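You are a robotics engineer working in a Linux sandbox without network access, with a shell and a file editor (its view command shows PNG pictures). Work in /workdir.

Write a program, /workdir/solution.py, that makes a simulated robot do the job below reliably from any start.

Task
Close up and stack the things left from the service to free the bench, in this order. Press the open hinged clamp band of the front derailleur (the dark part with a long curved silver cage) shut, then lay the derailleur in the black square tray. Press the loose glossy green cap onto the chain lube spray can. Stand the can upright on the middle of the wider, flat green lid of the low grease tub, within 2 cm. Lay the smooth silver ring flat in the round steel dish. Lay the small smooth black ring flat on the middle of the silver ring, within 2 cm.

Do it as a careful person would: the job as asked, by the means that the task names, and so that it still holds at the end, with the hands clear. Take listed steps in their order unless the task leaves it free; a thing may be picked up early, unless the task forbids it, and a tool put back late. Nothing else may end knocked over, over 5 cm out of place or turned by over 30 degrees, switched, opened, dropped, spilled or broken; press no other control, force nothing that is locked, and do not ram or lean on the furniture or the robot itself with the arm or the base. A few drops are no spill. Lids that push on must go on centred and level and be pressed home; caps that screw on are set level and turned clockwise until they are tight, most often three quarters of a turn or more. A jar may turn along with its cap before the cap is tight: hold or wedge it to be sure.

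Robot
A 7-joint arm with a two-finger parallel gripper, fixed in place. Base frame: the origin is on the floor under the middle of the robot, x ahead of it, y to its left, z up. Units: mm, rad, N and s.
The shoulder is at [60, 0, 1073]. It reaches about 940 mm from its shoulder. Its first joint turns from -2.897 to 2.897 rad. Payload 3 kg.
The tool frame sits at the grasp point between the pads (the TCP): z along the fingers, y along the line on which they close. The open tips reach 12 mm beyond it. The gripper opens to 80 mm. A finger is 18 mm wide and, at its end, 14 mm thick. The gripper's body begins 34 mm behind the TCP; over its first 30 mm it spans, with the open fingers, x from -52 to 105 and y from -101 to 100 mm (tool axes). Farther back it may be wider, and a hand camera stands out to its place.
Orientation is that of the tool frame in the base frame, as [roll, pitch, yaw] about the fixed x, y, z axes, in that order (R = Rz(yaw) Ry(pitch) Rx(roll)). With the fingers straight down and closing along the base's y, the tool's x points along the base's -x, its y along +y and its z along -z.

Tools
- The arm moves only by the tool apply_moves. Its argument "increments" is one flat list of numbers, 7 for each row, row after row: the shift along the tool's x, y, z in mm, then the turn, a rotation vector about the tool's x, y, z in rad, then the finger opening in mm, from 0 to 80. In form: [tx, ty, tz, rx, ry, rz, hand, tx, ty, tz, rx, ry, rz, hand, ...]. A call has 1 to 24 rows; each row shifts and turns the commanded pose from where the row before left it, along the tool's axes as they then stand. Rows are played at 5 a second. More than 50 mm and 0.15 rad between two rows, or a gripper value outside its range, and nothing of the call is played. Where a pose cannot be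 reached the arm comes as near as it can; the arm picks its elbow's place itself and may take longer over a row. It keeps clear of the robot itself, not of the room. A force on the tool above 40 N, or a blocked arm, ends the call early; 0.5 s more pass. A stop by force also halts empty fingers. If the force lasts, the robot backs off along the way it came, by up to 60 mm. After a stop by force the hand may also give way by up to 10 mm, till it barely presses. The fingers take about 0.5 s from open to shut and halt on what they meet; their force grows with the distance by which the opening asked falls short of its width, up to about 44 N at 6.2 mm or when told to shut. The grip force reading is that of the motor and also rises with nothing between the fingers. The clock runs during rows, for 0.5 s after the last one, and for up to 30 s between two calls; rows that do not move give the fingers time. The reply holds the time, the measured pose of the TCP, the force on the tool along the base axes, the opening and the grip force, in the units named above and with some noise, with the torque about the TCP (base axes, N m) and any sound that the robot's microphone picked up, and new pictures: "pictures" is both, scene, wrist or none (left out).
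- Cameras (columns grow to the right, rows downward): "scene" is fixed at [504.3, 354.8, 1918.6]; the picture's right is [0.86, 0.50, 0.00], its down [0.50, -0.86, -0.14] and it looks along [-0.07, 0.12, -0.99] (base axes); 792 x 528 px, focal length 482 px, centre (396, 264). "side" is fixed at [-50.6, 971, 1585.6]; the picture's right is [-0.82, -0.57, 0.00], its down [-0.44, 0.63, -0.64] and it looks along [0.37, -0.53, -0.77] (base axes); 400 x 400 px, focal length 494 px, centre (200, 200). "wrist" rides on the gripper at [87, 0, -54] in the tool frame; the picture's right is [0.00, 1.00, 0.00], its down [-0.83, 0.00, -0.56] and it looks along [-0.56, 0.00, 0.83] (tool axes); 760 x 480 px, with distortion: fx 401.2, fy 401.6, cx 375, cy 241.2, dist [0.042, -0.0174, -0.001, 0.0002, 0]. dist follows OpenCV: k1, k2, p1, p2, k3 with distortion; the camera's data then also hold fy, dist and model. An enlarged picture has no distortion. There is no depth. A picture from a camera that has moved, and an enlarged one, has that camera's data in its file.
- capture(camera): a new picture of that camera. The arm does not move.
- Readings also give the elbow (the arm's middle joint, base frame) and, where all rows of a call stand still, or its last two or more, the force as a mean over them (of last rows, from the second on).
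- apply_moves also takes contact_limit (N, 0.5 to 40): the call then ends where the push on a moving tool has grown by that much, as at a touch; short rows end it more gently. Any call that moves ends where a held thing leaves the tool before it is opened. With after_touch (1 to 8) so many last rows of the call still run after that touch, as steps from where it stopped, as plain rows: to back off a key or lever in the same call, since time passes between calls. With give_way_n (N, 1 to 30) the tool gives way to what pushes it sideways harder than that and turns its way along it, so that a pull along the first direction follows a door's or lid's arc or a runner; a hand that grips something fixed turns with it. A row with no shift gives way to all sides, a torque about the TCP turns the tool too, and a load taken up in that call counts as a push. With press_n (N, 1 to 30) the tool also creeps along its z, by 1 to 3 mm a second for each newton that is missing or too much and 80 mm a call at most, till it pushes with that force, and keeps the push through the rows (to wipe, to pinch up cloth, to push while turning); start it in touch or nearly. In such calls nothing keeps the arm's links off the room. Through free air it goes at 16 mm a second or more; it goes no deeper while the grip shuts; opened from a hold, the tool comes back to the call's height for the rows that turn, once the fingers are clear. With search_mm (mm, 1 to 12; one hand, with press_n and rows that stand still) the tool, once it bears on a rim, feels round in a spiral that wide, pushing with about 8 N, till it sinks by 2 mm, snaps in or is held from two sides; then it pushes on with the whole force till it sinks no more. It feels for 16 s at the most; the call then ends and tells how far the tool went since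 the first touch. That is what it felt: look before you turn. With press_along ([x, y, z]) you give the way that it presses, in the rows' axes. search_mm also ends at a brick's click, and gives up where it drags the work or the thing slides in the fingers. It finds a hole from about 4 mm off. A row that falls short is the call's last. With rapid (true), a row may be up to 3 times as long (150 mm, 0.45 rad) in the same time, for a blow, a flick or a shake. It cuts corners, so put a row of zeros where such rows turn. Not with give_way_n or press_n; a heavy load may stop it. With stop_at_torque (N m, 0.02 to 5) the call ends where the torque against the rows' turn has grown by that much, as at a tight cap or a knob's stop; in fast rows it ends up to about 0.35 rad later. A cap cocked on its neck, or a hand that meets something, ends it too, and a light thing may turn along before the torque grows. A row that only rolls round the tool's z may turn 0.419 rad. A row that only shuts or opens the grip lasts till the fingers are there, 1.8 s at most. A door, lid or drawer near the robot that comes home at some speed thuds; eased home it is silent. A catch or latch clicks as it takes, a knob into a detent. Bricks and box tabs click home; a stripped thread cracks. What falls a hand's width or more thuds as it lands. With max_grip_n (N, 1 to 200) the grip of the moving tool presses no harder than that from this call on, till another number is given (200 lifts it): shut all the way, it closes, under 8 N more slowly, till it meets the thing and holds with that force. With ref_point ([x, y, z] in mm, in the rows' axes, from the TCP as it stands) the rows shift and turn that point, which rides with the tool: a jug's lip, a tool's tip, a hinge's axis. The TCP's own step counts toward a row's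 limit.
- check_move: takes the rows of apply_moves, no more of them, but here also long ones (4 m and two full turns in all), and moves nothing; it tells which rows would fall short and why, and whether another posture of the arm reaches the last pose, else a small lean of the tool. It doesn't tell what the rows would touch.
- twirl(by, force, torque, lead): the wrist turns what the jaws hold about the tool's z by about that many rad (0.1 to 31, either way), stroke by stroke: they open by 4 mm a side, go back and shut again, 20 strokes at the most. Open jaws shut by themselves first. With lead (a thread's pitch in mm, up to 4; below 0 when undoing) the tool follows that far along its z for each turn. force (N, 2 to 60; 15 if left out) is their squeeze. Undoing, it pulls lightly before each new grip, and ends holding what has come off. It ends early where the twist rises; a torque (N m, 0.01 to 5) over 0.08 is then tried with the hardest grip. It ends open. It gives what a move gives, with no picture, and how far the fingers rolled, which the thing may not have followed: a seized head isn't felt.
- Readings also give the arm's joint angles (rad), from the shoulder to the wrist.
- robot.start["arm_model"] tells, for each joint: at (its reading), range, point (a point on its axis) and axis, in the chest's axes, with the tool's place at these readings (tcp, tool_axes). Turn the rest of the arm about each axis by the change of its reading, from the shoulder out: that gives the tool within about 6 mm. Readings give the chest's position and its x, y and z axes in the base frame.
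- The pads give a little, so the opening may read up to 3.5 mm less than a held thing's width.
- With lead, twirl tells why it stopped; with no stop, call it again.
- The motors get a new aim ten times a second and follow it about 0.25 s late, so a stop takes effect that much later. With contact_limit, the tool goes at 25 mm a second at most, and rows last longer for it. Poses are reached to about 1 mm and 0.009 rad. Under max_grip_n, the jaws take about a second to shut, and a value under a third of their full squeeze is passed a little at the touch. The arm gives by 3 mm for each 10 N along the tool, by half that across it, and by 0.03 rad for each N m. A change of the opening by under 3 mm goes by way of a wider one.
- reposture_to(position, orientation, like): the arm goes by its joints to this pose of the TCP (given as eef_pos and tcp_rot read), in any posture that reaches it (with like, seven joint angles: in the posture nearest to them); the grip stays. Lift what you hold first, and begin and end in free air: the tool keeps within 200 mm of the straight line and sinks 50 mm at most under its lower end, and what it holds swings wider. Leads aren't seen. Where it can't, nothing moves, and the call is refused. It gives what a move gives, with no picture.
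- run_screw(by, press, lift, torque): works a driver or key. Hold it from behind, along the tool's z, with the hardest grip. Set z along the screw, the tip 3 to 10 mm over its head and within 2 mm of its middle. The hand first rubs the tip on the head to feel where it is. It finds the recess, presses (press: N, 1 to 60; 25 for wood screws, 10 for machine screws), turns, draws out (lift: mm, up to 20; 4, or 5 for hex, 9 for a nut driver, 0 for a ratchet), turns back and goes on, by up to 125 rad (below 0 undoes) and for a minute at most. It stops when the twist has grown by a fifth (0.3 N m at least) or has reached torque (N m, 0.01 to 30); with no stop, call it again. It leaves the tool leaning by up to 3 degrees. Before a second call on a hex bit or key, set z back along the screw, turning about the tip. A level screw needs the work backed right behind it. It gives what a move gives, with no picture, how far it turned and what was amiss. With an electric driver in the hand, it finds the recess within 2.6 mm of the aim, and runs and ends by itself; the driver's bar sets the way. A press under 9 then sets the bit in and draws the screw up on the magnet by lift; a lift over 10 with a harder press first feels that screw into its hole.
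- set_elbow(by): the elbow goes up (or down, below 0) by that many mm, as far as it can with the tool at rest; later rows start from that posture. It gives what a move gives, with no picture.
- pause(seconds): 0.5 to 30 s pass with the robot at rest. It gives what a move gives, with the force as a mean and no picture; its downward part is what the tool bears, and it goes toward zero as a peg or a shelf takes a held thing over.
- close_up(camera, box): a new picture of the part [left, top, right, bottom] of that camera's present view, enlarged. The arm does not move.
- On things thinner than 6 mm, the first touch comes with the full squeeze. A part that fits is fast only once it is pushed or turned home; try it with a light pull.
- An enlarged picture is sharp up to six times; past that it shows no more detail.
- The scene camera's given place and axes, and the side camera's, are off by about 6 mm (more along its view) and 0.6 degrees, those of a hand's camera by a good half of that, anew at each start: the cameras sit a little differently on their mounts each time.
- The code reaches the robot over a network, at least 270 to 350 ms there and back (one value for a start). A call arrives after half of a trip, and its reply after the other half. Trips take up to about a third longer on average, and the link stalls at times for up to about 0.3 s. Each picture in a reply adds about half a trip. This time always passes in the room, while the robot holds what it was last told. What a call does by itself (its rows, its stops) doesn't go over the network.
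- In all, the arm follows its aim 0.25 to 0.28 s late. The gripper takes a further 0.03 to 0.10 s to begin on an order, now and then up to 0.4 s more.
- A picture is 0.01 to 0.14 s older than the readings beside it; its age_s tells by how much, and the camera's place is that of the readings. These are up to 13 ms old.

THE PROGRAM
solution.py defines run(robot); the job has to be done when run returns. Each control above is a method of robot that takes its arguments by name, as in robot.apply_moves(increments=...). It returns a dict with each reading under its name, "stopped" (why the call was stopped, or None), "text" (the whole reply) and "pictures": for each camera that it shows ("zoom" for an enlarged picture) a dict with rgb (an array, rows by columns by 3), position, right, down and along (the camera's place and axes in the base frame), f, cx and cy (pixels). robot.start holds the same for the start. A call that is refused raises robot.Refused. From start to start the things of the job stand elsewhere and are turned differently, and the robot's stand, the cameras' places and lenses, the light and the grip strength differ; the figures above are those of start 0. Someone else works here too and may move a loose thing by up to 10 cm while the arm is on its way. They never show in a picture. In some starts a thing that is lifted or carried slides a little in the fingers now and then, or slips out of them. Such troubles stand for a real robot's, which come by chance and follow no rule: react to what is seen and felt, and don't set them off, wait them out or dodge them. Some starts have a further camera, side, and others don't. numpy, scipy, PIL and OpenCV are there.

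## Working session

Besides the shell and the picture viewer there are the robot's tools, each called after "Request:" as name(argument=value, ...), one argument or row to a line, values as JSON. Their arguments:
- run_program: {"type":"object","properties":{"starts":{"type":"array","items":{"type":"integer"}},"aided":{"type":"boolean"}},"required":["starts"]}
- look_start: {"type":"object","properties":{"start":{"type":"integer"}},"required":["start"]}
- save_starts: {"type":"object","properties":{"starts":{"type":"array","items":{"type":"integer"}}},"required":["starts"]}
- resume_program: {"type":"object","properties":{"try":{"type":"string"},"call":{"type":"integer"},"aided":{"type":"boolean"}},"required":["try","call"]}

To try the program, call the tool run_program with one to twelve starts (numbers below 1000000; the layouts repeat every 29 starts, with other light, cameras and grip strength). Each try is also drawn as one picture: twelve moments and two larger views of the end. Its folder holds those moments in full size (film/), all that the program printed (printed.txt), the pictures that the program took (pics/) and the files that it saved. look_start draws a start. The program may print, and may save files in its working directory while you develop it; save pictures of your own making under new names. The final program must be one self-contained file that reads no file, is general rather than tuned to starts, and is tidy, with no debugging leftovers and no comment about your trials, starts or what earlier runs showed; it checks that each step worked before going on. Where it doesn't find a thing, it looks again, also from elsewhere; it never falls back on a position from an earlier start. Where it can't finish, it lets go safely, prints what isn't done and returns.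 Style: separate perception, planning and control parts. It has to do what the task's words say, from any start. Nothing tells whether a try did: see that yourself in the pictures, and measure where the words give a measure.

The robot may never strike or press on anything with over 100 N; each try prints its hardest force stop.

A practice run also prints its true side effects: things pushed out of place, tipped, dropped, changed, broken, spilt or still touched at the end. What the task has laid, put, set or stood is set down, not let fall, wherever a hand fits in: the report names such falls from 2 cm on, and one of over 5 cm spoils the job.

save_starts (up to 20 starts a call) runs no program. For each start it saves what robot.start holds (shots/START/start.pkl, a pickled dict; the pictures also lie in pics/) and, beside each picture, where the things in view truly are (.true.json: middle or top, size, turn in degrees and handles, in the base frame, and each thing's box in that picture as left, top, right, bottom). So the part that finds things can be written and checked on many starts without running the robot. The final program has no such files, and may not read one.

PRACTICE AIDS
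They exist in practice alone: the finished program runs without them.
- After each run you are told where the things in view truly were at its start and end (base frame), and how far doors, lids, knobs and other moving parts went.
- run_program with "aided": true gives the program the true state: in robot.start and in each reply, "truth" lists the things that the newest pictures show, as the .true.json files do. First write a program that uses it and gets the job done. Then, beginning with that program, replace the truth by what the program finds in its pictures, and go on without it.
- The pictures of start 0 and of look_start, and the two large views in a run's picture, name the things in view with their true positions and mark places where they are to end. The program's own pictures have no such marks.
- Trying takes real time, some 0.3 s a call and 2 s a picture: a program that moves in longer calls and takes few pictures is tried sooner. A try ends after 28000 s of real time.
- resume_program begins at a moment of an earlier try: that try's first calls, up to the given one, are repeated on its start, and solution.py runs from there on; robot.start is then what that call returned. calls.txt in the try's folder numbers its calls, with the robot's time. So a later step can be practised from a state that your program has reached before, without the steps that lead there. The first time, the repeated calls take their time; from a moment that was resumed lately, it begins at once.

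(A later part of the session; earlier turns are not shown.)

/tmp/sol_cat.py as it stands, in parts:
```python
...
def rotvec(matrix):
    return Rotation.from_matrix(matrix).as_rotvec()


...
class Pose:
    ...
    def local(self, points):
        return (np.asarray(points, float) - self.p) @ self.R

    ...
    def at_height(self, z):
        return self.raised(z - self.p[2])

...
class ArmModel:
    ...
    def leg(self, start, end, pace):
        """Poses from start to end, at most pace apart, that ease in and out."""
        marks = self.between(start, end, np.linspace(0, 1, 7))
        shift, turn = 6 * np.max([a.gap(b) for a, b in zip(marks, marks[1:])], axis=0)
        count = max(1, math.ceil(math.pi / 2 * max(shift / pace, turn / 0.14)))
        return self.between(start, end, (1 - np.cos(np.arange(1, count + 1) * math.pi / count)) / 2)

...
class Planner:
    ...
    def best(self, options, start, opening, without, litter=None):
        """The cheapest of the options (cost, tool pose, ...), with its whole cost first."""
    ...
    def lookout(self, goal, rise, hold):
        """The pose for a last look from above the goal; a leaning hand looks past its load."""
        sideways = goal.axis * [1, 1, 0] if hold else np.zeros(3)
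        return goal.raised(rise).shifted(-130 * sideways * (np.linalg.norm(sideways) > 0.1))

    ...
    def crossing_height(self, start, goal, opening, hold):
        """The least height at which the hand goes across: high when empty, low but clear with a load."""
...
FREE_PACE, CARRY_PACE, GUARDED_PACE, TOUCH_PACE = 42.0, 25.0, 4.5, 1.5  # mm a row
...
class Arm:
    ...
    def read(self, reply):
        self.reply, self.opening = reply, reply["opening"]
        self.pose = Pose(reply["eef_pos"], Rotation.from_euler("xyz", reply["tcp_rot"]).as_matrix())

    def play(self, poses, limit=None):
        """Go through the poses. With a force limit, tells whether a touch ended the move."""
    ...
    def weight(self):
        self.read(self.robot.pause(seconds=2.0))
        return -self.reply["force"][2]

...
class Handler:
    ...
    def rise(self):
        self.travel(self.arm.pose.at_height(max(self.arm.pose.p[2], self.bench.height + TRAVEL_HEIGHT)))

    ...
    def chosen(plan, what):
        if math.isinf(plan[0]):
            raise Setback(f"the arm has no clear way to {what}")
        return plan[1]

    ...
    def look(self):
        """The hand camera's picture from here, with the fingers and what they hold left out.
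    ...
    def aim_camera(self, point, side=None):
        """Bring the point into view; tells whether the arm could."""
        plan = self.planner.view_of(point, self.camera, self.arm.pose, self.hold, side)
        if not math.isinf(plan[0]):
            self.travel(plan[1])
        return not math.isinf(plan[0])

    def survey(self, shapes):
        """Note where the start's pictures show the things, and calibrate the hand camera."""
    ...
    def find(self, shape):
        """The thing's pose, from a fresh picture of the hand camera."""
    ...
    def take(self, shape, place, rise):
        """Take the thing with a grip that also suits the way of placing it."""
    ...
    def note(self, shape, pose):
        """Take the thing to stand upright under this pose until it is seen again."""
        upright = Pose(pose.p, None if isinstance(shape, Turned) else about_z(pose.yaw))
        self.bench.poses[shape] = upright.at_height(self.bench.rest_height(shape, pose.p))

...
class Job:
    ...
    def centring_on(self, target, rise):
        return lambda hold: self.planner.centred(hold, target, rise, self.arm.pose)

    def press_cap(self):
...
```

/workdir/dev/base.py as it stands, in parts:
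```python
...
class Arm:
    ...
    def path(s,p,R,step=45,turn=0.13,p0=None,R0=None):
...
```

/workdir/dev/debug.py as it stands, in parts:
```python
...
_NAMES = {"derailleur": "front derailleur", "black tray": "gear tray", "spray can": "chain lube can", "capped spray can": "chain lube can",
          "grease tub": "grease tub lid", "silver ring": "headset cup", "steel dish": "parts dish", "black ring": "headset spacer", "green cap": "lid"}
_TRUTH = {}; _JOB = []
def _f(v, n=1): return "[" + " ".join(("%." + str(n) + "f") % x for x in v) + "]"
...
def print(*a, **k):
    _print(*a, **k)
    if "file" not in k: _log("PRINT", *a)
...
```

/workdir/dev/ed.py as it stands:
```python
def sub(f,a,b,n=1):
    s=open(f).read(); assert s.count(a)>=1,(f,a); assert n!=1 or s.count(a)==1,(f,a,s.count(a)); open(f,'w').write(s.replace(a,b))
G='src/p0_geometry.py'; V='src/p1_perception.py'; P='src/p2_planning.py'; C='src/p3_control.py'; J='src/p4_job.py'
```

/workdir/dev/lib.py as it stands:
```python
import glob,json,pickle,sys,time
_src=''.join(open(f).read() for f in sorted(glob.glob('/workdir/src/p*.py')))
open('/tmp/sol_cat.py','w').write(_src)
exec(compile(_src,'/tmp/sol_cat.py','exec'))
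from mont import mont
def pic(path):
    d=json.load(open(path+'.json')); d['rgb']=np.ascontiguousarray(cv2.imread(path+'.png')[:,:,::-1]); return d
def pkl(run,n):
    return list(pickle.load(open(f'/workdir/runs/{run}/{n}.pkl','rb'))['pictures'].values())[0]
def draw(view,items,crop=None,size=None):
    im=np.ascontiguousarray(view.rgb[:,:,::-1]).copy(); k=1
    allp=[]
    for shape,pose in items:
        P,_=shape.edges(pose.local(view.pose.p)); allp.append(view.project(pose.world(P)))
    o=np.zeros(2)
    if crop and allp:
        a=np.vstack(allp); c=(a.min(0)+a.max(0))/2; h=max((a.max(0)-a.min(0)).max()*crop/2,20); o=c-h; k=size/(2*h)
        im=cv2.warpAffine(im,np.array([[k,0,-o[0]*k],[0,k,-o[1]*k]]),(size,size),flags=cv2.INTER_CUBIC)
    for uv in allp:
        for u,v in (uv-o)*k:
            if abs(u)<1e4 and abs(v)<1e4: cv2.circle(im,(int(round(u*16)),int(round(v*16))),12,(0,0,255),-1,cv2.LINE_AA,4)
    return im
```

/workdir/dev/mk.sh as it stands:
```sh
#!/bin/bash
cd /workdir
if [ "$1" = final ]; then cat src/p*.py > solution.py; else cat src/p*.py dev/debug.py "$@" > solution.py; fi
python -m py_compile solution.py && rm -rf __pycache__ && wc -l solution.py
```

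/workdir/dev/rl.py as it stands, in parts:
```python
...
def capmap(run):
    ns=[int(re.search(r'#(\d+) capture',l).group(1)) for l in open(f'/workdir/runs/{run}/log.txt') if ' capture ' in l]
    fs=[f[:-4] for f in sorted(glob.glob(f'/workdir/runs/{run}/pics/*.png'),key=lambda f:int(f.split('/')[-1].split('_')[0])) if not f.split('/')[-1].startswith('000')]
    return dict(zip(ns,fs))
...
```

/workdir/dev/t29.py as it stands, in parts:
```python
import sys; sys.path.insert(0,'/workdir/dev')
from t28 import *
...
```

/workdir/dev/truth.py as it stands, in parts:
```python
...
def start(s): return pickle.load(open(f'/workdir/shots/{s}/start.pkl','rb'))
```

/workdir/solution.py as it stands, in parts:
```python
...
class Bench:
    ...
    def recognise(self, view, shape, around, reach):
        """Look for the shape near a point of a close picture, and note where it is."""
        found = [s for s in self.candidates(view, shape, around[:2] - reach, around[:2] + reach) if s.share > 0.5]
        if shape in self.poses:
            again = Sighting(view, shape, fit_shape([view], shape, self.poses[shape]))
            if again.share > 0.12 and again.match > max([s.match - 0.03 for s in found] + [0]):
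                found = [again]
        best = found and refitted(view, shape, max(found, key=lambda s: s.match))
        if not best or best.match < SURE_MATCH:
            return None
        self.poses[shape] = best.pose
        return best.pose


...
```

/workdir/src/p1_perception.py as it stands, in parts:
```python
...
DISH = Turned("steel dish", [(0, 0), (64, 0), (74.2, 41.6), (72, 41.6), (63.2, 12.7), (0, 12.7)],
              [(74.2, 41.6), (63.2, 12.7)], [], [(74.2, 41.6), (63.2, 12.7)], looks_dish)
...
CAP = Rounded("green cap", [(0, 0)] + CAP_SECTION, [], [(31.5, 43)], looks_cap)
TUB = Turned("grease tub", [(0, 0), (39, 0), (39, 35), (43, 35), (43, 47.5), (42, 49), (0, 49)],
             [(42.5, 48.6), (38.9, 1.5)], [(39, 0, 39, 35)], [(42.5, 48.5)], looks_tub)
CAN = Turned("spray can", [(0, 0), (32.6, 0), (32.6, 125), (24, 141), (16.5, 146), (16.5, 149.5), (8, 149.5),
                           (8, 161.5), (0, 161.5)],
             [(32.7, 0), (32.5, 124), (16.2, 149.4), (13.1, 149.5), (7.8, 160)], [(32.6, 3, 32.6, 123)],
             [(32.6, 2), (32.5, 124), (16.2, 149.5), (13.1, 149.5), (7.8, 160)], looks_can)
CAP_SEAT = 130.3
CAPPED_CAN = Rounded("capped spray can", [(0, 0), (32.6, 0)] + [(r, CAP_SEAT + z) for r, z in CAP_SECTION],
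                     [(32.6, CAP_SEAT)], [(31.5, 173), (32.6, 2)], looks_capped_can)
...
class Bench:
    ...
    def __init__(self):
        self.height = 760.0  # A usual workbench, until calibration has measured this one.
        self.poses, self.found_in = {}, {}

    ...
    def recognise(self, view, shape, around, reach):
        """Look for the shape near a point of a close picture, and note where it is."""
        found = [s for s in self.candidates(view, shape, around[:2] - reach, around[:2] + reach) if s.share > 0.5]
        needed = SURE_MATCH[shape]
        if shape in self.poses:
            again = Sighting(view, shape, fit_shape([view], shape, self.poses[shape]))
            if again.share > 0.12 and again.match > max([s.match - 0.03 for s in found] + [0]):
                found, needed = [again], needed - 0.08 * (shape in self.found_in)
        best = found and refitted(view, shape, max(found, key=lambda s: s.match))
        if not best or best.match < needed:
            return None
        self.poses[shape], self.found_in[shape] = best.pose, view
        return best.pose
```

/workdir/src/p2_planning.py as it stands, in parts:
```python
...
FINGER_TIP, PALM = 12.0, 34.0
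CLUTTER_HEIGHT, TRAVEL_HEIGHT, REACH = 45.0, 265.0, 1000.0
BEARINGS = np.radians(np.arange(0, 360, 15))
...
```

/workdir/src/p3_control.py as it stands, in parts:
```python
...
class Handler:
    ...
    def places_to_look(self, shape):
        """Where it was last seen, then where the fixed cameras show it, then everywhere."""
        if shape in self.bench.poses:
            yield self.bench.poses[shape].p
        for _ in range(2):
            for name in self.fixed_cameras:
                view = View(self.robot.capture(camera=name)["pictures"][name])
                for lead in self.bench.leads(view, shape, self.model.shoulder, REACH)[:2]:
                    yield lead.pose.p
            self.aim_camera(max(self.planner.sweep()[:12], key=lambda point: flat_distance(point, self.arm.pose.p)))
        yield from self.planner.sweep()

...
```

```bash
cd /workdir && cat > /tmp/e.py <<'E'
import sys; sys.path.insert(0,'/workdir/dev')
from ed import *
sub(V,'self.poses, self.found_in = {}, {}','self.poses, self.confirmed = {}, set()')
sub(V,'(shape in self.found_in)','(shape in self.confirmed)')
sub(V,'''        self.poses[shape], self.found_in[shape] = best.pose, view
''','''        self.poses[shape] = best.pose
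        self.confirmed.add(shape)
''')
sub(C,'REACH)[:2]:','REACH)[:3]:')
sub(P,'45.0, 265.0, 1000.0','45.0, 265.0, 950.0')
E
python /tmp/e.py; cat > dev/x_drop.py <<'E'

# ---- development: deliberate drops, to learn how things land
import random
def _drop(job, shape, target, top, rise, rnd):
    h, arm = job.handler, job.arm
    place = job.centring_on(target, top)
    h.find(target); h.take(shape, place, 55)
    goal = h.planner.lookout(h.chosen(place(h.hold), "x"), rise, h.hold)
    height = h.planner.crossing_height(arm.pose, goal, arm.opening, h.hold)
    way = h.model.leg(arm.pose, arm.pose.at_height(height), CARRY_PACE)
    way += h.model.leg(way[-1], goal.at_height(max(goal.p[2], height)), CARRY_PACE)
    k = rnd.randrange(2, len(way)); way = way[:k + 2]
    rows = [[*a.local(b.p), *rotvec(a.R.T @ b.R), 0 if i < k else 80] for i, (a, b) in enumerate(zip([arm.pose] + way, way))]
    if len(rows) > 24: arm.play(way[:len(rows) - 12]); rows = rows[-12:]
    arm.read(h.robot.apply_moves(increments=np.ravel(rows).tolist())); arm.jaws = 80
    h.note(shape, arm.pose @ h.hold.pose); h.hold = None; arm.weight(); h.rise()
    h.robot.capture(camera="scene"); h.aim_camera(h.bench.poses[shape].p); h.look()
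    t = _TRUTH[_NAMES[shape.name]]
    print("DROP", shape.name, "row", k, "of", len(way), "from", _f(h.bench.poses[shape].p, 0), "h %.0f" % height, "->", t["centre"], "tilt", t.get("tilt"))
    return (t.get("tilt") or 0) < 5 and 700 < t["centre"][2] < 860
def _run(robot):
    job = Job(robot); rnd = random.Random(int(robot.start["eef_pos"][0] * 10))
    try:
        job.handler.survey([CAN, CAP, TUB, DISH])
        if all(_drop(job, CAP, CAN, CAP_SEAT, 48, rnd) for _ in range(2)):
            job.press_cap()
            all(_drop(job, CAPPED_CAN, TUB, TUB.height, 22, rnd) for _ in range(3))
    except (Setback, Missing) as e: print("END", e)
E
dev/mk.sh dev/x_drop.py
```

```text
1694 solution.py
```

Request:
run_program(
  starts=[1],
  aided=true,
)

```text
start 1: the program ran to its end; ended at 323 s after 140 calls; force stops 0; side effects: none; picture: runs/020_start1/film.png
truly, at the start (base frame, mm): derailleur clamp band middle [412.0, -450.0, 798.0], turned to 100.0 degrees (shut 0.0, open 100.0); front derailleur middle [417.0, -494.0, 778.0], turned -137.0 degrees; gear tray top [310.0, -693.0, 763.0], turned 40.0 degrees; chain lube can middle [940.0, -6.0, 841.0], turned 137.0 degrees; grease tub lid middle [781.0, -202.0, 802.0], turned -135.0 degrees; headset cup middle [506.0, -420.0, 766.0], turned 17.0 degrees; parts dish top [598.0, -288.0, 774.0], turned 174.0 degrees; headset spacer middle [556.0, -466.0, 765.0], turned 21.0 degrees
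truly, at the end (base frame, mm): derailleur clamp band middle [412.0, -450.0, 798.0], turned to 100.0 degrees (shut 0.0, open 100.0); front derailleur middle [417.0, -494.0, 778.0], turned -137.0 degrees; gear tray top [310.0, -693.0, 763.0], turned 40.0 degrees; chain lube can middle [767.0, -169.0, 890.0], turned 95.0 degrees; grease tub lid middle [780.0, -199.0, 802.0], turned -136.0 degrees; headset cup middle [506.0, -420.0, 766.0], turned 17.0 degrees; parts dish top [598.0, -288.0, 774.0], turned 174.0 degrees; headset spacer middle [556.0, -466.0, 765.0], turned 21.0 degrees; lid middle [767.0, -169.0, 962.0], turned -43.0 degrees; grease tub middle [780.0, -199.0, 782.0], turned -136.0 degrees; tyre lever middle [891.0, -308.0, 764.0], turned -51.0 degrees; left pedal middle [750.0, -424.0, 772.0], turned -123.0 degrees; steel parts dish middle [598.0, -288.0, 781.0], turned 174.0 degrees; tyre lever middle [921.0, -286.0, 764.0], turned -44.0 degrees; tyre lever middle [951.0, -265.0, 764.0], turned -37.0 degrees; left pedal spindle middle [719.0, -471.0, 772.0], turned to -0.0 degrees (shut 0.0, open 360.0)
truly, parts that move: derailleur clamp band turns from 0 (shut) to 100 (open) degrees: 100 at the start, 100 to 100 on the way, 100 at the end; left pedal spindle turns from 0 (shut) to 360 (open) degrees: -0 at the start, -0 to -0 on the way, -0 at the end; derailleur cage slides from 0 (shut) to 12 (open) mm: -0 at the start, -0 to -0 on the way, -0 at the end; right pedal spindle turns from 0 (shut) to 360 (open) degrees: -0 at the start, -0 to -0 on the way, -0 at the end; derailleur cable arm turns from 0 (shut) to 25 (open) degrees: -0 at the start, -0 to -0 on the way, -0 at the end; bell lever turns from 0 (shut) to 20 (open) degrees: -0 at the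 start, -0 to -0 on the way, -0 at the end; lamp key slides from 0 (shut) to 2 (open) mm: -0 at the start, -0 to -0 on the way, -0 at the end
DROP green cap row 15 of 17 from [718 -92 760] h 972 -> [683.0, -26.0, 783.0] tilt 0
DROP green cap row 6 of 8 from [682 -26 760] h 971 -> [690.0, -7.0, 783.0] tilt 0
DROP capped spray can row 19 of 20 from [741 -132 760] h 994 -> [743.0, -132.0, 841.0] tilt 0
DROP capped spray can row 8 of 10 from [781 -202 809] h 984 -> [767.0, -169.0, 890.0] tilt 0
```

Request:
run_program(
  starts=[3,5,10,12,15,19,22,24],
  aided=true,
)

```text
start 3: the program ran to its end; ended at 100 s after 39 calls; force stops 0; side effects: none; picture: runs/021_start3/film.png
truly, at the start (base frame, mm): derailleur clamp band middle [742.0, -6.0, 798.0], turned to 100.0 degrees (shut 0.0, open 100.0); front derailleur middle [706.0, -31.0, 778.0], turned 163.0 degrees; gear tray top [791.0, -240.0, 763.0], turned 170.0 degrees; chain lube can middle [561.0, 667.0, 841.0], turned 141.0 degrees; grease tub lid middle [695.0, 460.0, 802.0], turned -90.0 degrees; headset cup middle [507.0, 118.0, 766.0], turned -84.0 degrees; parts dish top [662.0, 312.0, 774.0], turned -4.0 degrees; headset spacer middle [506.0, -51.0, 765.0], turned 81.0 degrees; derailleur cage middle [678.0, -7.0, 802.0], slid to -0.0 (shut 0.0, open 12.0); derailleur cable arm middle [652.0, -100.0, 798.0], turned to -0.0 degrees (shut 0.0, open 25.0)
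truly, at the end (base frame, mm): derailleur clamp band middle [742.0, -6.0, 798.0], turned to 100.0 degrees (shut 0.0, open 100.0); front derailleur middle [706.0, -31.0, 778.0], turned 163.0 degrees; gear tray top [791.0, -240.0, 763.0], turned 170.0 degrees; chain lube can middle [561.0, 667.0, 841.0], turned 141.0 degrees; grease tub lid middle [695.0, 460.0, 802.0], turned -90.0 degrees; headset cup middle [507.0, 118.0, 766.0], turned -84.0 degrees; parts dish top [662.0, 312.0, 774.0], turned -4.0 degrees; headset spacer middle [506.0, -51.0, 765.0], turned 81.0 degrees; steel parts dish middle [662.0, 312.0, 781.0], turned -4.0 degrees; grease tub middle [695.0, 460.0, 782.0], turned -90.0 degrees; lid middle [625.0, 540.0, 783.0], turned 23.0 degrees; left pedal middle [830.0, 280.0, 772.0], turned -78.0 degrees; tyre lever middle [848.0, 462.0, 764.0], turned -6.0 degrees; left pedal spindle middle [842.0, 225.0, 772.0], turned to -0.0 degrees (shut 0.0, open 360.0); tyre lever middle [854.0, 498.0, 764.0], turned 1.0 degrees; tyre lever middle [860.0, 535.0, 764.0], turned 8.0 degrees
truly, parts that move: derailleur clamp band turns from 0 (shut) to 100 (open) degrees: 100 at the start, 100 to 100 on the way, 100 at the end; derailleur cage slides from 0 (shut) to 12 (open) mm: -0 at the start, -0 to -0 on the way, -0 at the end; derailleur cable arm turns from 0 (shut) to 25 (open) degrees: -0 at the start, -0 to -0 on the way, -0 at the end; left pedal spindle turns from 0 (shut) to 360 (open) degrees: -0 at the start, -0 to -0 on the way, -0 at the end; bell lever turns from 0 (shut) to 20 (open) degrees: -0 at the start, -0 to -0 on the way, -0 at the end
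DROP green cap row 6 of 8 from [560 441 761] h 965 -> [625.0, 540.0, 783.0] tilt 180

start 5: the program ran to its end; ended at 120 s after 47 calls; force stops 0; side effects: none; picture: runs/021_start5/film.png
truly, at the start (base frame, mm): derailleur clamp band middle [650.0, 389.0, 798.0], turned to 100.0 degrees (shut 0.0, open 100.0); front derailleur middle [607.0, 376.0, 778.0], turned 145.0 degrees; gear tray top [799.0, 319.0, 763.0], turned -145.0 degrees; chain lube can middle [21.0, 803.0, 841.0], turned 5.0 degrees; grease tub lid middle [237.0, 746.0, 802.0], turned -45.0 degrees; headset cup middle [389.0, 365.0, 766.0], turned -134.0 degrees; parts dish top [341.0, 501.0, 774.0], turned 152.0 degrees; headset spacer middle [497.0, 353.0, 765.0], turned -170.0 degrees; steel parts dish middle [341.0, 501.0, 781.0], turned 152.0 degrees; derailleur cable arm middle [535.0, 327.0, 798.0], turned to -0.0 degrees (shut 0.0, open 25.0); derailleur cage middle [588.0, 407.0, 802.0], slid to -0.0 (shut 0.0, open 12.0)
truly, at the end (base frame, mm): derailleur clamp band middle [650.0, 389.0, 798.0], turned to 100.0 degrees (shut 0.0, open 100.0); front derailleur middle [607.0, 376.0, 778.0], turned 145.0 degrees; gear tray top [799.0, 319.0, 763.0], turned -145.0 degrees; chain lube can middle [21.0, 803.0, 841.0], turned 5.0 degrees; grease tub lid middle [237.0, 746.0, 802.0], turned -45.0 degrees; headset cup middle [389.0, 365.0, 766.0], turned -134.0 degrees; parts dish top [341.0, 501.0, 774.0], turned 152.0 degrees; headset spacer middle [497.0, 353.0, 765.0], turned -170.0 degrees; grease tub middle [237.0, 746.0, 782.0], turned -45.0 degrees; bell lever middle [218.0, 950.0, 777.0], turned to -0.0 degrees (shut 0.0, open 20.0); bicycle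 bell middle [239.0, 996.0, 782.0], turned -25.0 degrees; tyre lever middle [300.0, 916.0, 764.0], turned 53.0 degrees; tyre lever middle [322.0, 886.0, 764.0], turned 46.0 degrees; tyre lever middle [344.0, 856.0, 764.0], turned 39.0 degrees; bicycle lamp middle [157.0, 1063.0, 774.0], turned -120.0 degrees; steel parts dish middle [341.0, 501.0, 781.0], turned 152.0 degrees
truly, parts that move: derailleur clamp band turns from 0 (shut) to 100 (open) degrees: 100 at the start, 100 to 100 on the way, 100 at the end; derailleur cable arm turns from 0 (shut) to 25 (open) degrees: -0 at the start, -0 to -0 on the way, -0 at the end; derailleur cage slides from 0 (shut) to 12 (open) mm: -0 at the start, -0 to -0 on the way, -0 at the end; left pedal spindle turns from 0 (shut) to 360 (open) degrees: -0 at the start, -0 to -0 on the way, -0 at the end; right pedal spindle turns from 0 (shut) to 360 (open) degrees: -0 at the start, -0 to -0 on the way, -0 at the end; bell lever turns from 0 (shut) to 20 (open) degrees: -0 at the start, -0 to -0 on the way, -0 at the end
DROP green cap row 42 of 44 from [4 767 761] h 965 -> [66.0, 725.0, 961.0] tilt 14

start 10: the program ran to its end; ended at 298 s after 119 calls; force stops 0; side effects: lubricant can tipped; lubricant can was dropped, not set down; lubricant can/cap was dropped, not set down; picture: runs/021_start10/film.png
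truly, at the start (base frame, mm): derailleur clamp band middle [537.0, 387.0, 799.0], turned to 100.0 degrees (shut 0.0, open 100.0); front derailleur middle [538.0, 431.0, 779.0], turned 37.0 degrees; gear tray top [714.0, 334.0, 763.0], turned -69.0 degrees; chain lube can middle [142.0, 856.0, 841.0], turned -41.0 degrees; grease tub lid middle [202.0, 781.0, 802.0], turned -45.0 degrees; headset cup middle [398.0, 631.0, 766.0], turned 130.0 degrees; parts dish top [269.0, 551.0, 774.0], turned -54.0 degrees; headset spacer middle [393.0, 464.0, 765.0], turned 50.0 degrees; lid middle [120.0, 672.0, 783.0], turned -45.0 degrees; steel parts dish middle [269.0, 551.0, 781.0], turned -54.0 degrees
truly, at the end (base frame, mm): derailleur clamp band middle [537.0, 387.0, 799.0], turned to 100.0 degrees (shut 0.0, open 100.0); front derailleur middle [538.0, 431.0, 779.0], turned 37.0 degrees; gear tray top [714.0, 334.0, 763.0], turned -69.0 degrees; chain lube can middle [-83.0, 800.0, 793.0], turned -97.0 degrees; grease tub lid middle [202.0, 781.0, 802.0], turned -44.0 degrees; headset cup middle [398.0, 631.0, 766.0], turned 130.0 degrees; parts dish top [269.0, 551.0, 774.0], turned -54.0 degrees; headset spacer middle [393.0, 464.0, 765.0], turned 50.0 degrees; grease tub middle [202.0, 781.0, 782.0], turned -45.0 degrees; steel parts dish middle [269.0, 551.0, 781.0], turned -54.0 degrees; tyre lever middle [308.0, 891.0, 764.0], turned 39.0 degrees; left pedal middle [424.0, 750.0, 772.0], turned -33.0 degrees; tyre lever middle [286.0, 921.0, 764.0], turned 46.0 degrees; tyre lever middle [265.0, 951.0, 764.0], turned 53.0 degrees; left pedal spindle middle [471.0, 719.0, 772.0], turned to -0.0 degrees (shut 0.0, open 360.0); bell lever middle [183.0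, 985.0, 777.0], turned to -0.0 degrees (shut 0.0, open 20.0)
truly, parts that move: derailleur clamp band turns from 0 (shut) to 100 (open) degrees: 100 at the start, 100 to 100 on the way, 100 at the end; derailleur cable arm turns from 0 (shut) to 25 (open) degrees: -0 at the start, -0 to -0 on the way, -0 at the end; left pedal spindle turns from 0 (shut) to 360 (open) degrees: -0 at the start, -0 to -0 on the way, -0 at the end; derailleur cage slides from 0 (shut) to 12 (open) mm: -0 at the start, -0 to -0 on the way, -0 at the end; bell lever turns from 0 (shut) to 20 (open) degrees: -0 at the start, -0 to -0 on the way, -0 at the end; lamp key slides from 0 (shut) to 2 (open) mm: -0 at the start, -0 to -0 on the way, -0 at the end
DROP green cap row 9 of 11 from [122 672 759] h 966 -> [119.0, 671.0, 783.0] tilt 0
DROP green cap row 8 of 10 from [120 670 759] h 967 -> [122.0, 664.0, 783.0] tilt 0
DROP capped spray can row 10 of 12 from [152 752 759] h 1019 -> [-83.0, 800.0, 793.0] tilt 90

start 12: the program ran to its end; ended at 148 s after 62 calls; force stops 0; side effects: none; picture: runs/021_start12/film.png
truly, at the start (base frame, mm): derailleur clamp band middle [598.0, 232.0, 798.0], turned to 100.0 degrees (shut 0.0, open 100.0); front derailleur middle [642.0, 234.0, 778.0], turned -50.0 degrees; gear tray top [834.0, 81.0, 763.0], turned -47.0 degrees; chain lube can middle [182.0, 687.0, 841.0], turned 140.0 degrees; grease tub lid middle [343.0, 499.0, 802.0], turned -45.0 degrees; headset cup middle [576.0, 281.0, 766.0], turned -36.0 degrees; parts dish top [406.0, 307.0, 774.0], turned 40.0 degrees; headset spacer middle [538.0, 173.0, 765.0], turned 50.0 degrees; derailleur cage middle [653.0, 198.0, 802.0], slid to -0.0 (shut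 0.0, open 12.0); steel parts dish middle [406.0, 307.0, 781.0], turned 40.0 degrees; jockey wheel middle [757.0, 66.0, 767.0], turned 53.0 degrees; derailleur cable arm middle [726.0, 262.0, 798.0], turned to -0.0 degrees (shut 0.0, open 25.0); jockey wheel middle [809.0, 19.0, 767.0], turned 73.0 degrees
truly, at the end (base frame, mm): derailleur clamp band middle [598.0, 232.0, 798.0], turned to 100.0 degrees (shut 0.0, open 100.0); front derailleur middle [642.0, 234.0, 778.0], turned -50.0 degrees; gear tray top [834.0, 81.0, 763.0], turned -47.0 degrees; chain lube can middle [182.0, 687.0, 841.0], turned 140.0 degrees; grease tub lid middle [343.0, 499.0, 802.0], turned -45.0 degrees; headset cup middle [576.0, 281.0, 766.0], turned -36.0 degrees; parts dish top [406.0, 307.0, 774.0], turned 40.0 degrees; headset spacer middle [538.0, 173.0, 765.0], turned 50.0 degrees; lid middle [238.0, 392.0, 793.0], turned -44.0 degrees; steel parts dish middle [406.0, 307.0, 781.0], turned 40.0 degrees; grease tub middle [343.0, 499.0, 782.0], turned -45.0 degrees; left pedal middle [566.0, 467.0, 772.0], turned -33.0 degrees; tyre lever middle [450.0, 608.0, 764.0], turned 39.0 degrees; tyre lever middle [428.0, 638.0, 764.0], turned 46.0 degrees; bell lever middle [324.0, 703.0, 777.0], turned to -0.0 degrees (shut 0.0, open 20.0); tyre lever middle [406.0, 668.0, 764.0], turned 53.0 degrees
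truly, parts that move: derailleur clamp band turns from 0 (shut) to 100 (open) degrees: 100 at the start, 100 to 100 on the way, 100 at the end; derailleur cage slides from 0 (shut) to 12 (open) mm: -0 at the start, -0 to -0 on the way, -0 at the end; derailleur cable arm turns from 0 (shut) to 25 (open) degrees: -0 at the start, -0 to -0 on the way, -0 at the end; left pedal spindle turns from 0 (shut) to 360 (open) degrees: -0 at the start, -0 to -0 on the way, -0 at the end; bell lever turns from 0 (shut) to 20 (open) degrees: -0 at the start, -0 to -0 on the way, -0 at the end; right pedal spindle turns from 0 (shut) to 360 (open) degrees: -0 at the start, -0 to -0 on the way, -0 at the end; lamp key slides from 0 (shut) to 2 (open) mm: -0 at the start, -0 to -0 on the way, -0 at the end
DROP green cap row 9 of 11 from [261 389 760] h 971 -> [263.0, 390.0, 783.0] tilt 0
DROP green cap row 15 of 17 from [262 439 760] h 971 -> [238.0, 392.0, 793.0] tilt 90

start 15: the program ran to its end; ended at 166 s after 66 calls; force stops 0; side effects: lubricant can/cap on the floor; picture: runs/021_start15/film.png
truly, at the start (base frame, mm): derailleur clamp band middle [556.0, -48.0, 798.0], turned to 100.0 degrees (shut 0.0, open 100.0); front derailleur middle [569.0, -90.0, 778.0], turned -125.0 degrees; gear tray top [655.0, -253.0, 763.0], turned -91.0 degrees; chain lube can middle [561.0, 649.0, 841.0], turned 159.0 degrees; grease tub lid middle [645.0, 410.0, 802.0], turned -90.0 degrees; headset cup middle [545.0, 10.0, 766.0], turned 169.0 degrees; parts dish top [539.0, 245.0, 774.0], turned -22.0 degrees; headset spacer middle [576.0, 89.0, 765.0], turned 155.0 degrees; lid middle [510.0, 390.0, 783.0], turned -90.0 degrees; steel parts dish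 middle [539.0, 245.0, 781.0], turned -22.0 degrees
truly, at the end (base frame, mm): derailleur clamp band middle [556.0, -48.0, 798.0], turned to 100.0 degrees (shut 0.0, open 100.0); front derailleur middle [569.0, -90.0, 778.0], turned -125.0 degrees; gear tray top [655.0, -253.0, 763.0], turned -91.0 degrees; chain lube can middle [561.0, 649.0, 841.0], turned 159.0 degrees; grease tub lid middle [645.0, 410.0, 802.0], turned -90.0 degrees; headset cup middle [545.0, 10.0, 766.0], turned 169.0 degrees; parts dish top [539.0, 245.0, 774.0], turned -22.0 degrees; headset spacer middle [576.0, 89.0, 765.0], turned 155.0 degrees; grease tub middle [645.0, 410.0, 782.0], turned -90.0 degrees; bell lever middle [776.0, 567.0, 777.0], turned to -0.0 degrees (shut 0.0, open 20.0); bicycle bell middle [824.0, 585.0, 782.0], turned -70.0 degrees; tyre lever middle [810.0, 485.0, 764.0], turned 8.0 degrees; tyre lever middle [804.0, 448.0, 764.0], turned 1.0 degrees; tyre lever middle [798.0, 412.0, 764.0], turned -6.0 degrees; bicycle lamp middle [813.0, 690.0, 774.0], turned -165.0 degrees; lamp key middle [822.0, 713.0, 790.0], slid to -0.0 (shut 0.0, open 2.0)
truly, parts that move: derailleur clamp band turns from 0 (shut) to 100 (open) degrees: 100 at the start, 100 to 100 on the way, 100 at the end; left pedal spindle turns from 0 (shut) to 360 (open) degrees: -0 at the start, -0 to -0 on the way, -0 at the end; derailleur cage slides from 0 (shut) to 12 (open) mm: -0 at the start, -0 to -0 on the way, -0 at the end; right pedal spindle turns from 0 (shut) to 360 (open) degrees: -0 at the start, -0 to -0 on the way, -0 at the end; derailleur cable arm turns from 0 (shut) to 25 (open) degrees: -0 at the start, -0 to -0 on the way, -0 at the end; bell lever turns from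 0 (shut) to 20 (open) degrees: -0 at the start, -0 to -0 on the way, -0 at the end; lamp key slides from 0 (shut) to 2 (open) mm: -0 at the start, -0 to -0 on the way, -0 at the end
DROP green cap row 2 of 4 from [509 392 760] h 963 -> [511.0, 392.0, 783.0] tilt 0
DROP green cap row 27 of 28 from [529 634 760] h 962 -> [521.0, 437.0, 963.0] tilt 2

start 19: the program ran to its end; ended at 150 s after 67 calls; force stops 0; side effects: none; picture: runs/021_start19/film.png
truly, at the start (base frame, mm): derailleur clamp band middle [362.0, -510.0, 798.0], turned to 100.0 degrees (shut 0.0, open 100.0); front derailleur middle [394.0, -540.0, 778.0], turned -94.0 degrees; gear tray top [281.0, -726.0, 763.0], turned 54.0 degrees; chain lube can middle [808.0, 127.0, 841.0], turned 178.0 degrees; grease tub lid middle [711.0, -201.0, 802.0], turned -135.0 degrees; headset cup middle [416.0, -402.0, 766.0], turned -96.0 degrees; parts dish top [456.0, -261.0, 774.0], turned 144.0 degrees; headset spacer middle [320.0, -353.0, 765.0], turned -173.0 degrees; lid middle [601.0, -120.0, 783.0], turned -135.0 degrees; steel parts dish middle [456.0, -261.0, 781.0], turned 144.0 degrees; grease tub middle [711.0, -201.0, 782.0], turned -135.0 degrees
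truly, at the end (base frame, mm): derailleur clamp band middle [362.0, -510.0, 798.0], turned to 100.0 degrees (shut 0.0, open 100.0); front derailleur middle [394.0, -540.0, 778.0], turned -94.0 degrees; gear tray top [281.0, -726.0, 763.0], turned 54.0 degrees; chain lube can middle [808.0, 127.0, 841.0], turned 178.0 degrees; grease tub lid middle [711.0, -201.0, 802.0], turned -135.0 degrees; headset cup middle [416.0, -402.0, 766.0], turned -96.0 degrees; parts dish top [456.0, -261.0, 774.0], turned 144.0 degrees; headset spacer middle [320.0, -353.0, 765.0], turned -173.0 degrees; lid middle [824.0, 140.0, 912.0], turned -101.0 degrees; grease tub middle [711.0, -201.0, 782.0], turned -135.0 degrees; bell lever middle [915.0, -183.0, 777.0], turned to -0.0 degrees (shut 0.0, open 20.0)
truly, parts that move: derailleur clamp band turns from 0 (shut) to 100 (open) degrees: 100 at the start, 100 to 100 on the way, 100 at the end; bell lever turns from 0 (shut) to 20 (open) degrees: -0 at the start, -0 to -0 on the way, -0 at the end; left pedal spindle turns from 0 (shut) to 360 (open) degrees: -0 at the start, -0 to -0 on the way, -0 at the end; lamp key slides from 0 (shut) to 2 (open) mm: -0 at the start, -0 to -0 on the way, -0 at the end
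DROP green cap row 21 of 23 from [726 -8 761] h 964 -> [699.0, -30.0, 783.0] tilt 0
DROP green cap row 22 of 24 from [809 127 761] h 964 -> [824.0, 140.0, 912.0] tilt 29

start 22: the program ran to its end; ended at 109 s after 43 calls; force stops 0; side effects: lubricant can/cap on the floor; picture: runs/021_start22/film.png
truly, at the start (base frame, mm): derailleur clamp band middle [686.0, -60.0, 798.0], turned to 100.0 degrees (shut 0.0, open 100.0); front derailleur middle [727.0, -77.0, 778.0], turned -74.0 degrees; gear tray top [765.0, -307.0, 763.0], turned -116.0 degrees; chain lube can middle [544.0, 648.0, 841.0], turned 155.0 degrees; grease tub lid middle [695.0, 360.0, 802.0], turned -90.0 degrees; headset cup middle [548.0, -53.0, 766.0], turned 136.0 degrees; parts dish top [653.0, 157.0, 774.0], turned -86.0 degrees; headset spacer middle [521.0, 109.0, 765.0], turned -127.0 degrees; derailleur cage middle [723.0, -113.0, 802.0], slid to -0.0 (shut 0.0, open 12.0); steel parts dish middle [653.0, 157.0, 781.0], turned -86.0 degrees; jockey wheel middle [724.0, -240.0, 767.0], turned -16.0 degrees; derailleur cable arm middle [815.0, -85.0, 798.0], turned to -0.0 degrees (shut 0.0, open 25.0); jockey wheel middle [699.0, -306.0, 767.0], turned 4.0 degrees
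truly, at the end (base frame, mm): derailleur clamp band middle [686.0, -60.0, 798.0], turned to 100.0 degrees (shut 0.0, open 100.0); front derailleur middle [727.0, -77.0, 778.0], turned -74.0 degrees; gear tray top [765.0, -307.0, 763.0], turned -116.0 degrees; chain lube can middle [544.0, 648.0, 841.0], turned 155.0 degrees; grease tub lid middle [695.0, 360.0, 802.0], turned -90.0 degrees; headset cup middle [548.0, -53.0, 766.0], turned 136.0 degrees; parts dish top [653.0, 157.0, 774.0], turned -86.0 degrees; headset spacer middle [521.0, 109.0, 765.0], turned -127.0 degrees; grease tub middle [695.0, 360.0, 782.0], turned -90.0 degrees; bell lever middle [826.0, 517.0, 777.0], turned to -0.0 degrees (shut 0.0, open 20.0); bicycle bell middle [874.0, 535.0, 782.0], turned -70.0 degrees; bicycle lamp middle [863.0, 640.0, 774.0], turned -165.0 degrees; lamp key middle [872.0, 663.0, 790.0], slid to -0.0 (shut 0.0, open 2.0); tyre lever middle [860.0, 435.0, 764.0], turned 8.0 degrees; tyre lever middle [854.0, 398.0, 764.0], turned 1.0 degrees; tyre lever middle [848.0, 362.0, 764.0], turned -6.0 degrees
truly, parts that move: derailleur clamp band turns from 0 (shut) to 100 (open) degrees: 100 at the start, 100 to 100 on the way, 100 at the end; derailleur cage slides from 0 (shut) to 12 (open) mm: -0 at the start, -0 to -0 on the way, -0 at the end; derailleur cable arm turns from 0 (shut) to 25 (open) degrees: -0 at the start, -0 to -0 on the way, -0 at the end; left pedal spindle turns from 0 (shut) to 360 (open) degrees: -0 at the start, -0 to -0 on the way, -0 at the end; bell lever turns from 0 (shut) to 20 (open) degrees: -0 at the start, -0 to -0 on the way, -0 at the end; lamp key slides from 0 (shut) to 2 (open) mm: -0 at the start, -0 to -0 on the way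, -0 at the end
DROP green cap row 40 of 42 from [520 601 760] h 963 -> [555.0, 475.0, 961.0] tilt 16

start 24: the program ran to its end; ended at 143 s after 61 calls; force stops 0; side effects: none; picture: runs/021_start24/film.png
truly, at the start (base frame, mm): derailleur clamp band middle [593.0, 147.0, 798.0], turned to 100.0 degrees (shut 0.0, open 100.0); front derailleur middle [614.0, 186.0, 778.0], turned 11.0 degrees; gear tray top [835.0, 72.0, 763.0], turned -145.0 degrees; chain lube can middle [123.0, 704.0, 841.0], turned -109.0 degrees; grease tub lid middle [272.0, 499.0, 802.0], turned -45.0 degrees; headset cup middle [474.0, 88.0, 766.0], turned 80.0 degrees; parts dish top [396.0, 355.0, 774.0], turned -139.0 degrees; headset spacer middle [351.0, 176.0, 765.0], turned 128.0 degrees; lid middle [191.0, 389.0, 783.0], turned -45.0 degrees; grease tub middle [272.0, 499.0, 782.0], turned -45.0 degrees; steel parts dish middle [396.0, 355.0, 781.0], turned -139.0 degrees
truly, at the end (base frame, mm): derailleur clamp band middle [593.0, 147.0, 798.0], turned to 100.0 degrees (shut 0.0, open 100.0); front derailleur middle [614.0, 186.0, 778.0], turned 11.0 degrees; gear tray top [835.0, 72.0, 763.0], turned -145.0 degrees; chain lube can middle [123.0, 704.0, 841.0], turned -109.0 degrees; grease tub lid middle [272.0, 499.0, 802.0], turned -45.0 degrees; headset cup middle [474.0, 88.0, 766.0], turned 80.0 degrees; parts dish top [396.0, 355.0, 774.0], turned -139.0 degrees; headset spacer middle [351.0, 176.0, 765.0], turned 128.0 degrees; lid middle [188.0, 432.0, 793.0], turned 5.0 degrees; grease tub middle [272.0, 499.0, 782.0], turned -45.0 degrees; steel parts dish middle [396.0, 355.0, 781.0], turned -139.0 degrees; bell lever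 middle [253.0, 703.0, 777.0], turned to -0.0 degrees (shut 0.0, open 20.0); tyre lever middle [379.0, 608.0, 764.0], turned 39.0 degrees; tyre lever middle [357.0, 638.0, 764.0], turned 46.0 degrees; tyre lever middle [335.0, 668.0, 764.0], turned 53.0 degrees; bicycle bell middle [275.0, 749.0, 782.0], turned -25.0 degrees
truly, parts that move: derailleur clamp band turns from 0 (shut) to 100 (open) degrees: 100 at the start, 100 to 100 on the way, 100 at the end; bell lever turns from 0 (shut) to 20 (open) degrees: -0 at the start, -0 to -0 on the way, -0 at the end; left pedal spindle turns from 0 (shut) to 360 (open) degrees: -0 at the start, -0 to -0 on the way, -0 at the end; right pedal spindle turns from 0 (shut) to 360 (open) degrees: -0 at the start, -0 to -0 on the way, -0 at the end; lamp key slides from 0 (shut) to 2 (open) mm: -0 at the start, -0 to -0 on the way, -0 at the end
DROP green cap row 16 of 18 from [187 462 761] h 962 -> [188.0, 439.0, 783.0] tilt 0
DROP green cap row 15 of 17 from [181 506 761] h 962 -> [188.0, 432.0, 793.0] tilt 90
```

```bash
cd /workdir && cat > /tmp/a.py <<'E'
import sys; sys.path.insert(0,'/workdir/dev')
from rl import *
ims=[]
for run in ['021_start3','021_start12','021_start24','021_start19','021_start10','020_start1']:
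    cm=capmap(run); ks=[k for k in cm if cm[k].endswith('wrist')]
    k=ks[-1] if run!='020_start1' else ks[8]
    im=cv2.imread(cm[k]+'.png'); print(run,k); ims.append(cv2.resize(im[:400,80:680],(480,320)))
cv2.imwrite('/workdir/view/m1.png',np.vstack([np.hstack(ims[:3]),np.hstack(ims[3:])]))
E
python /tmp/a.py
```

```text
021_start3 39
021_start12 62
021_start24 61
021_start19 67
021_start10 119
020_start1 45
```

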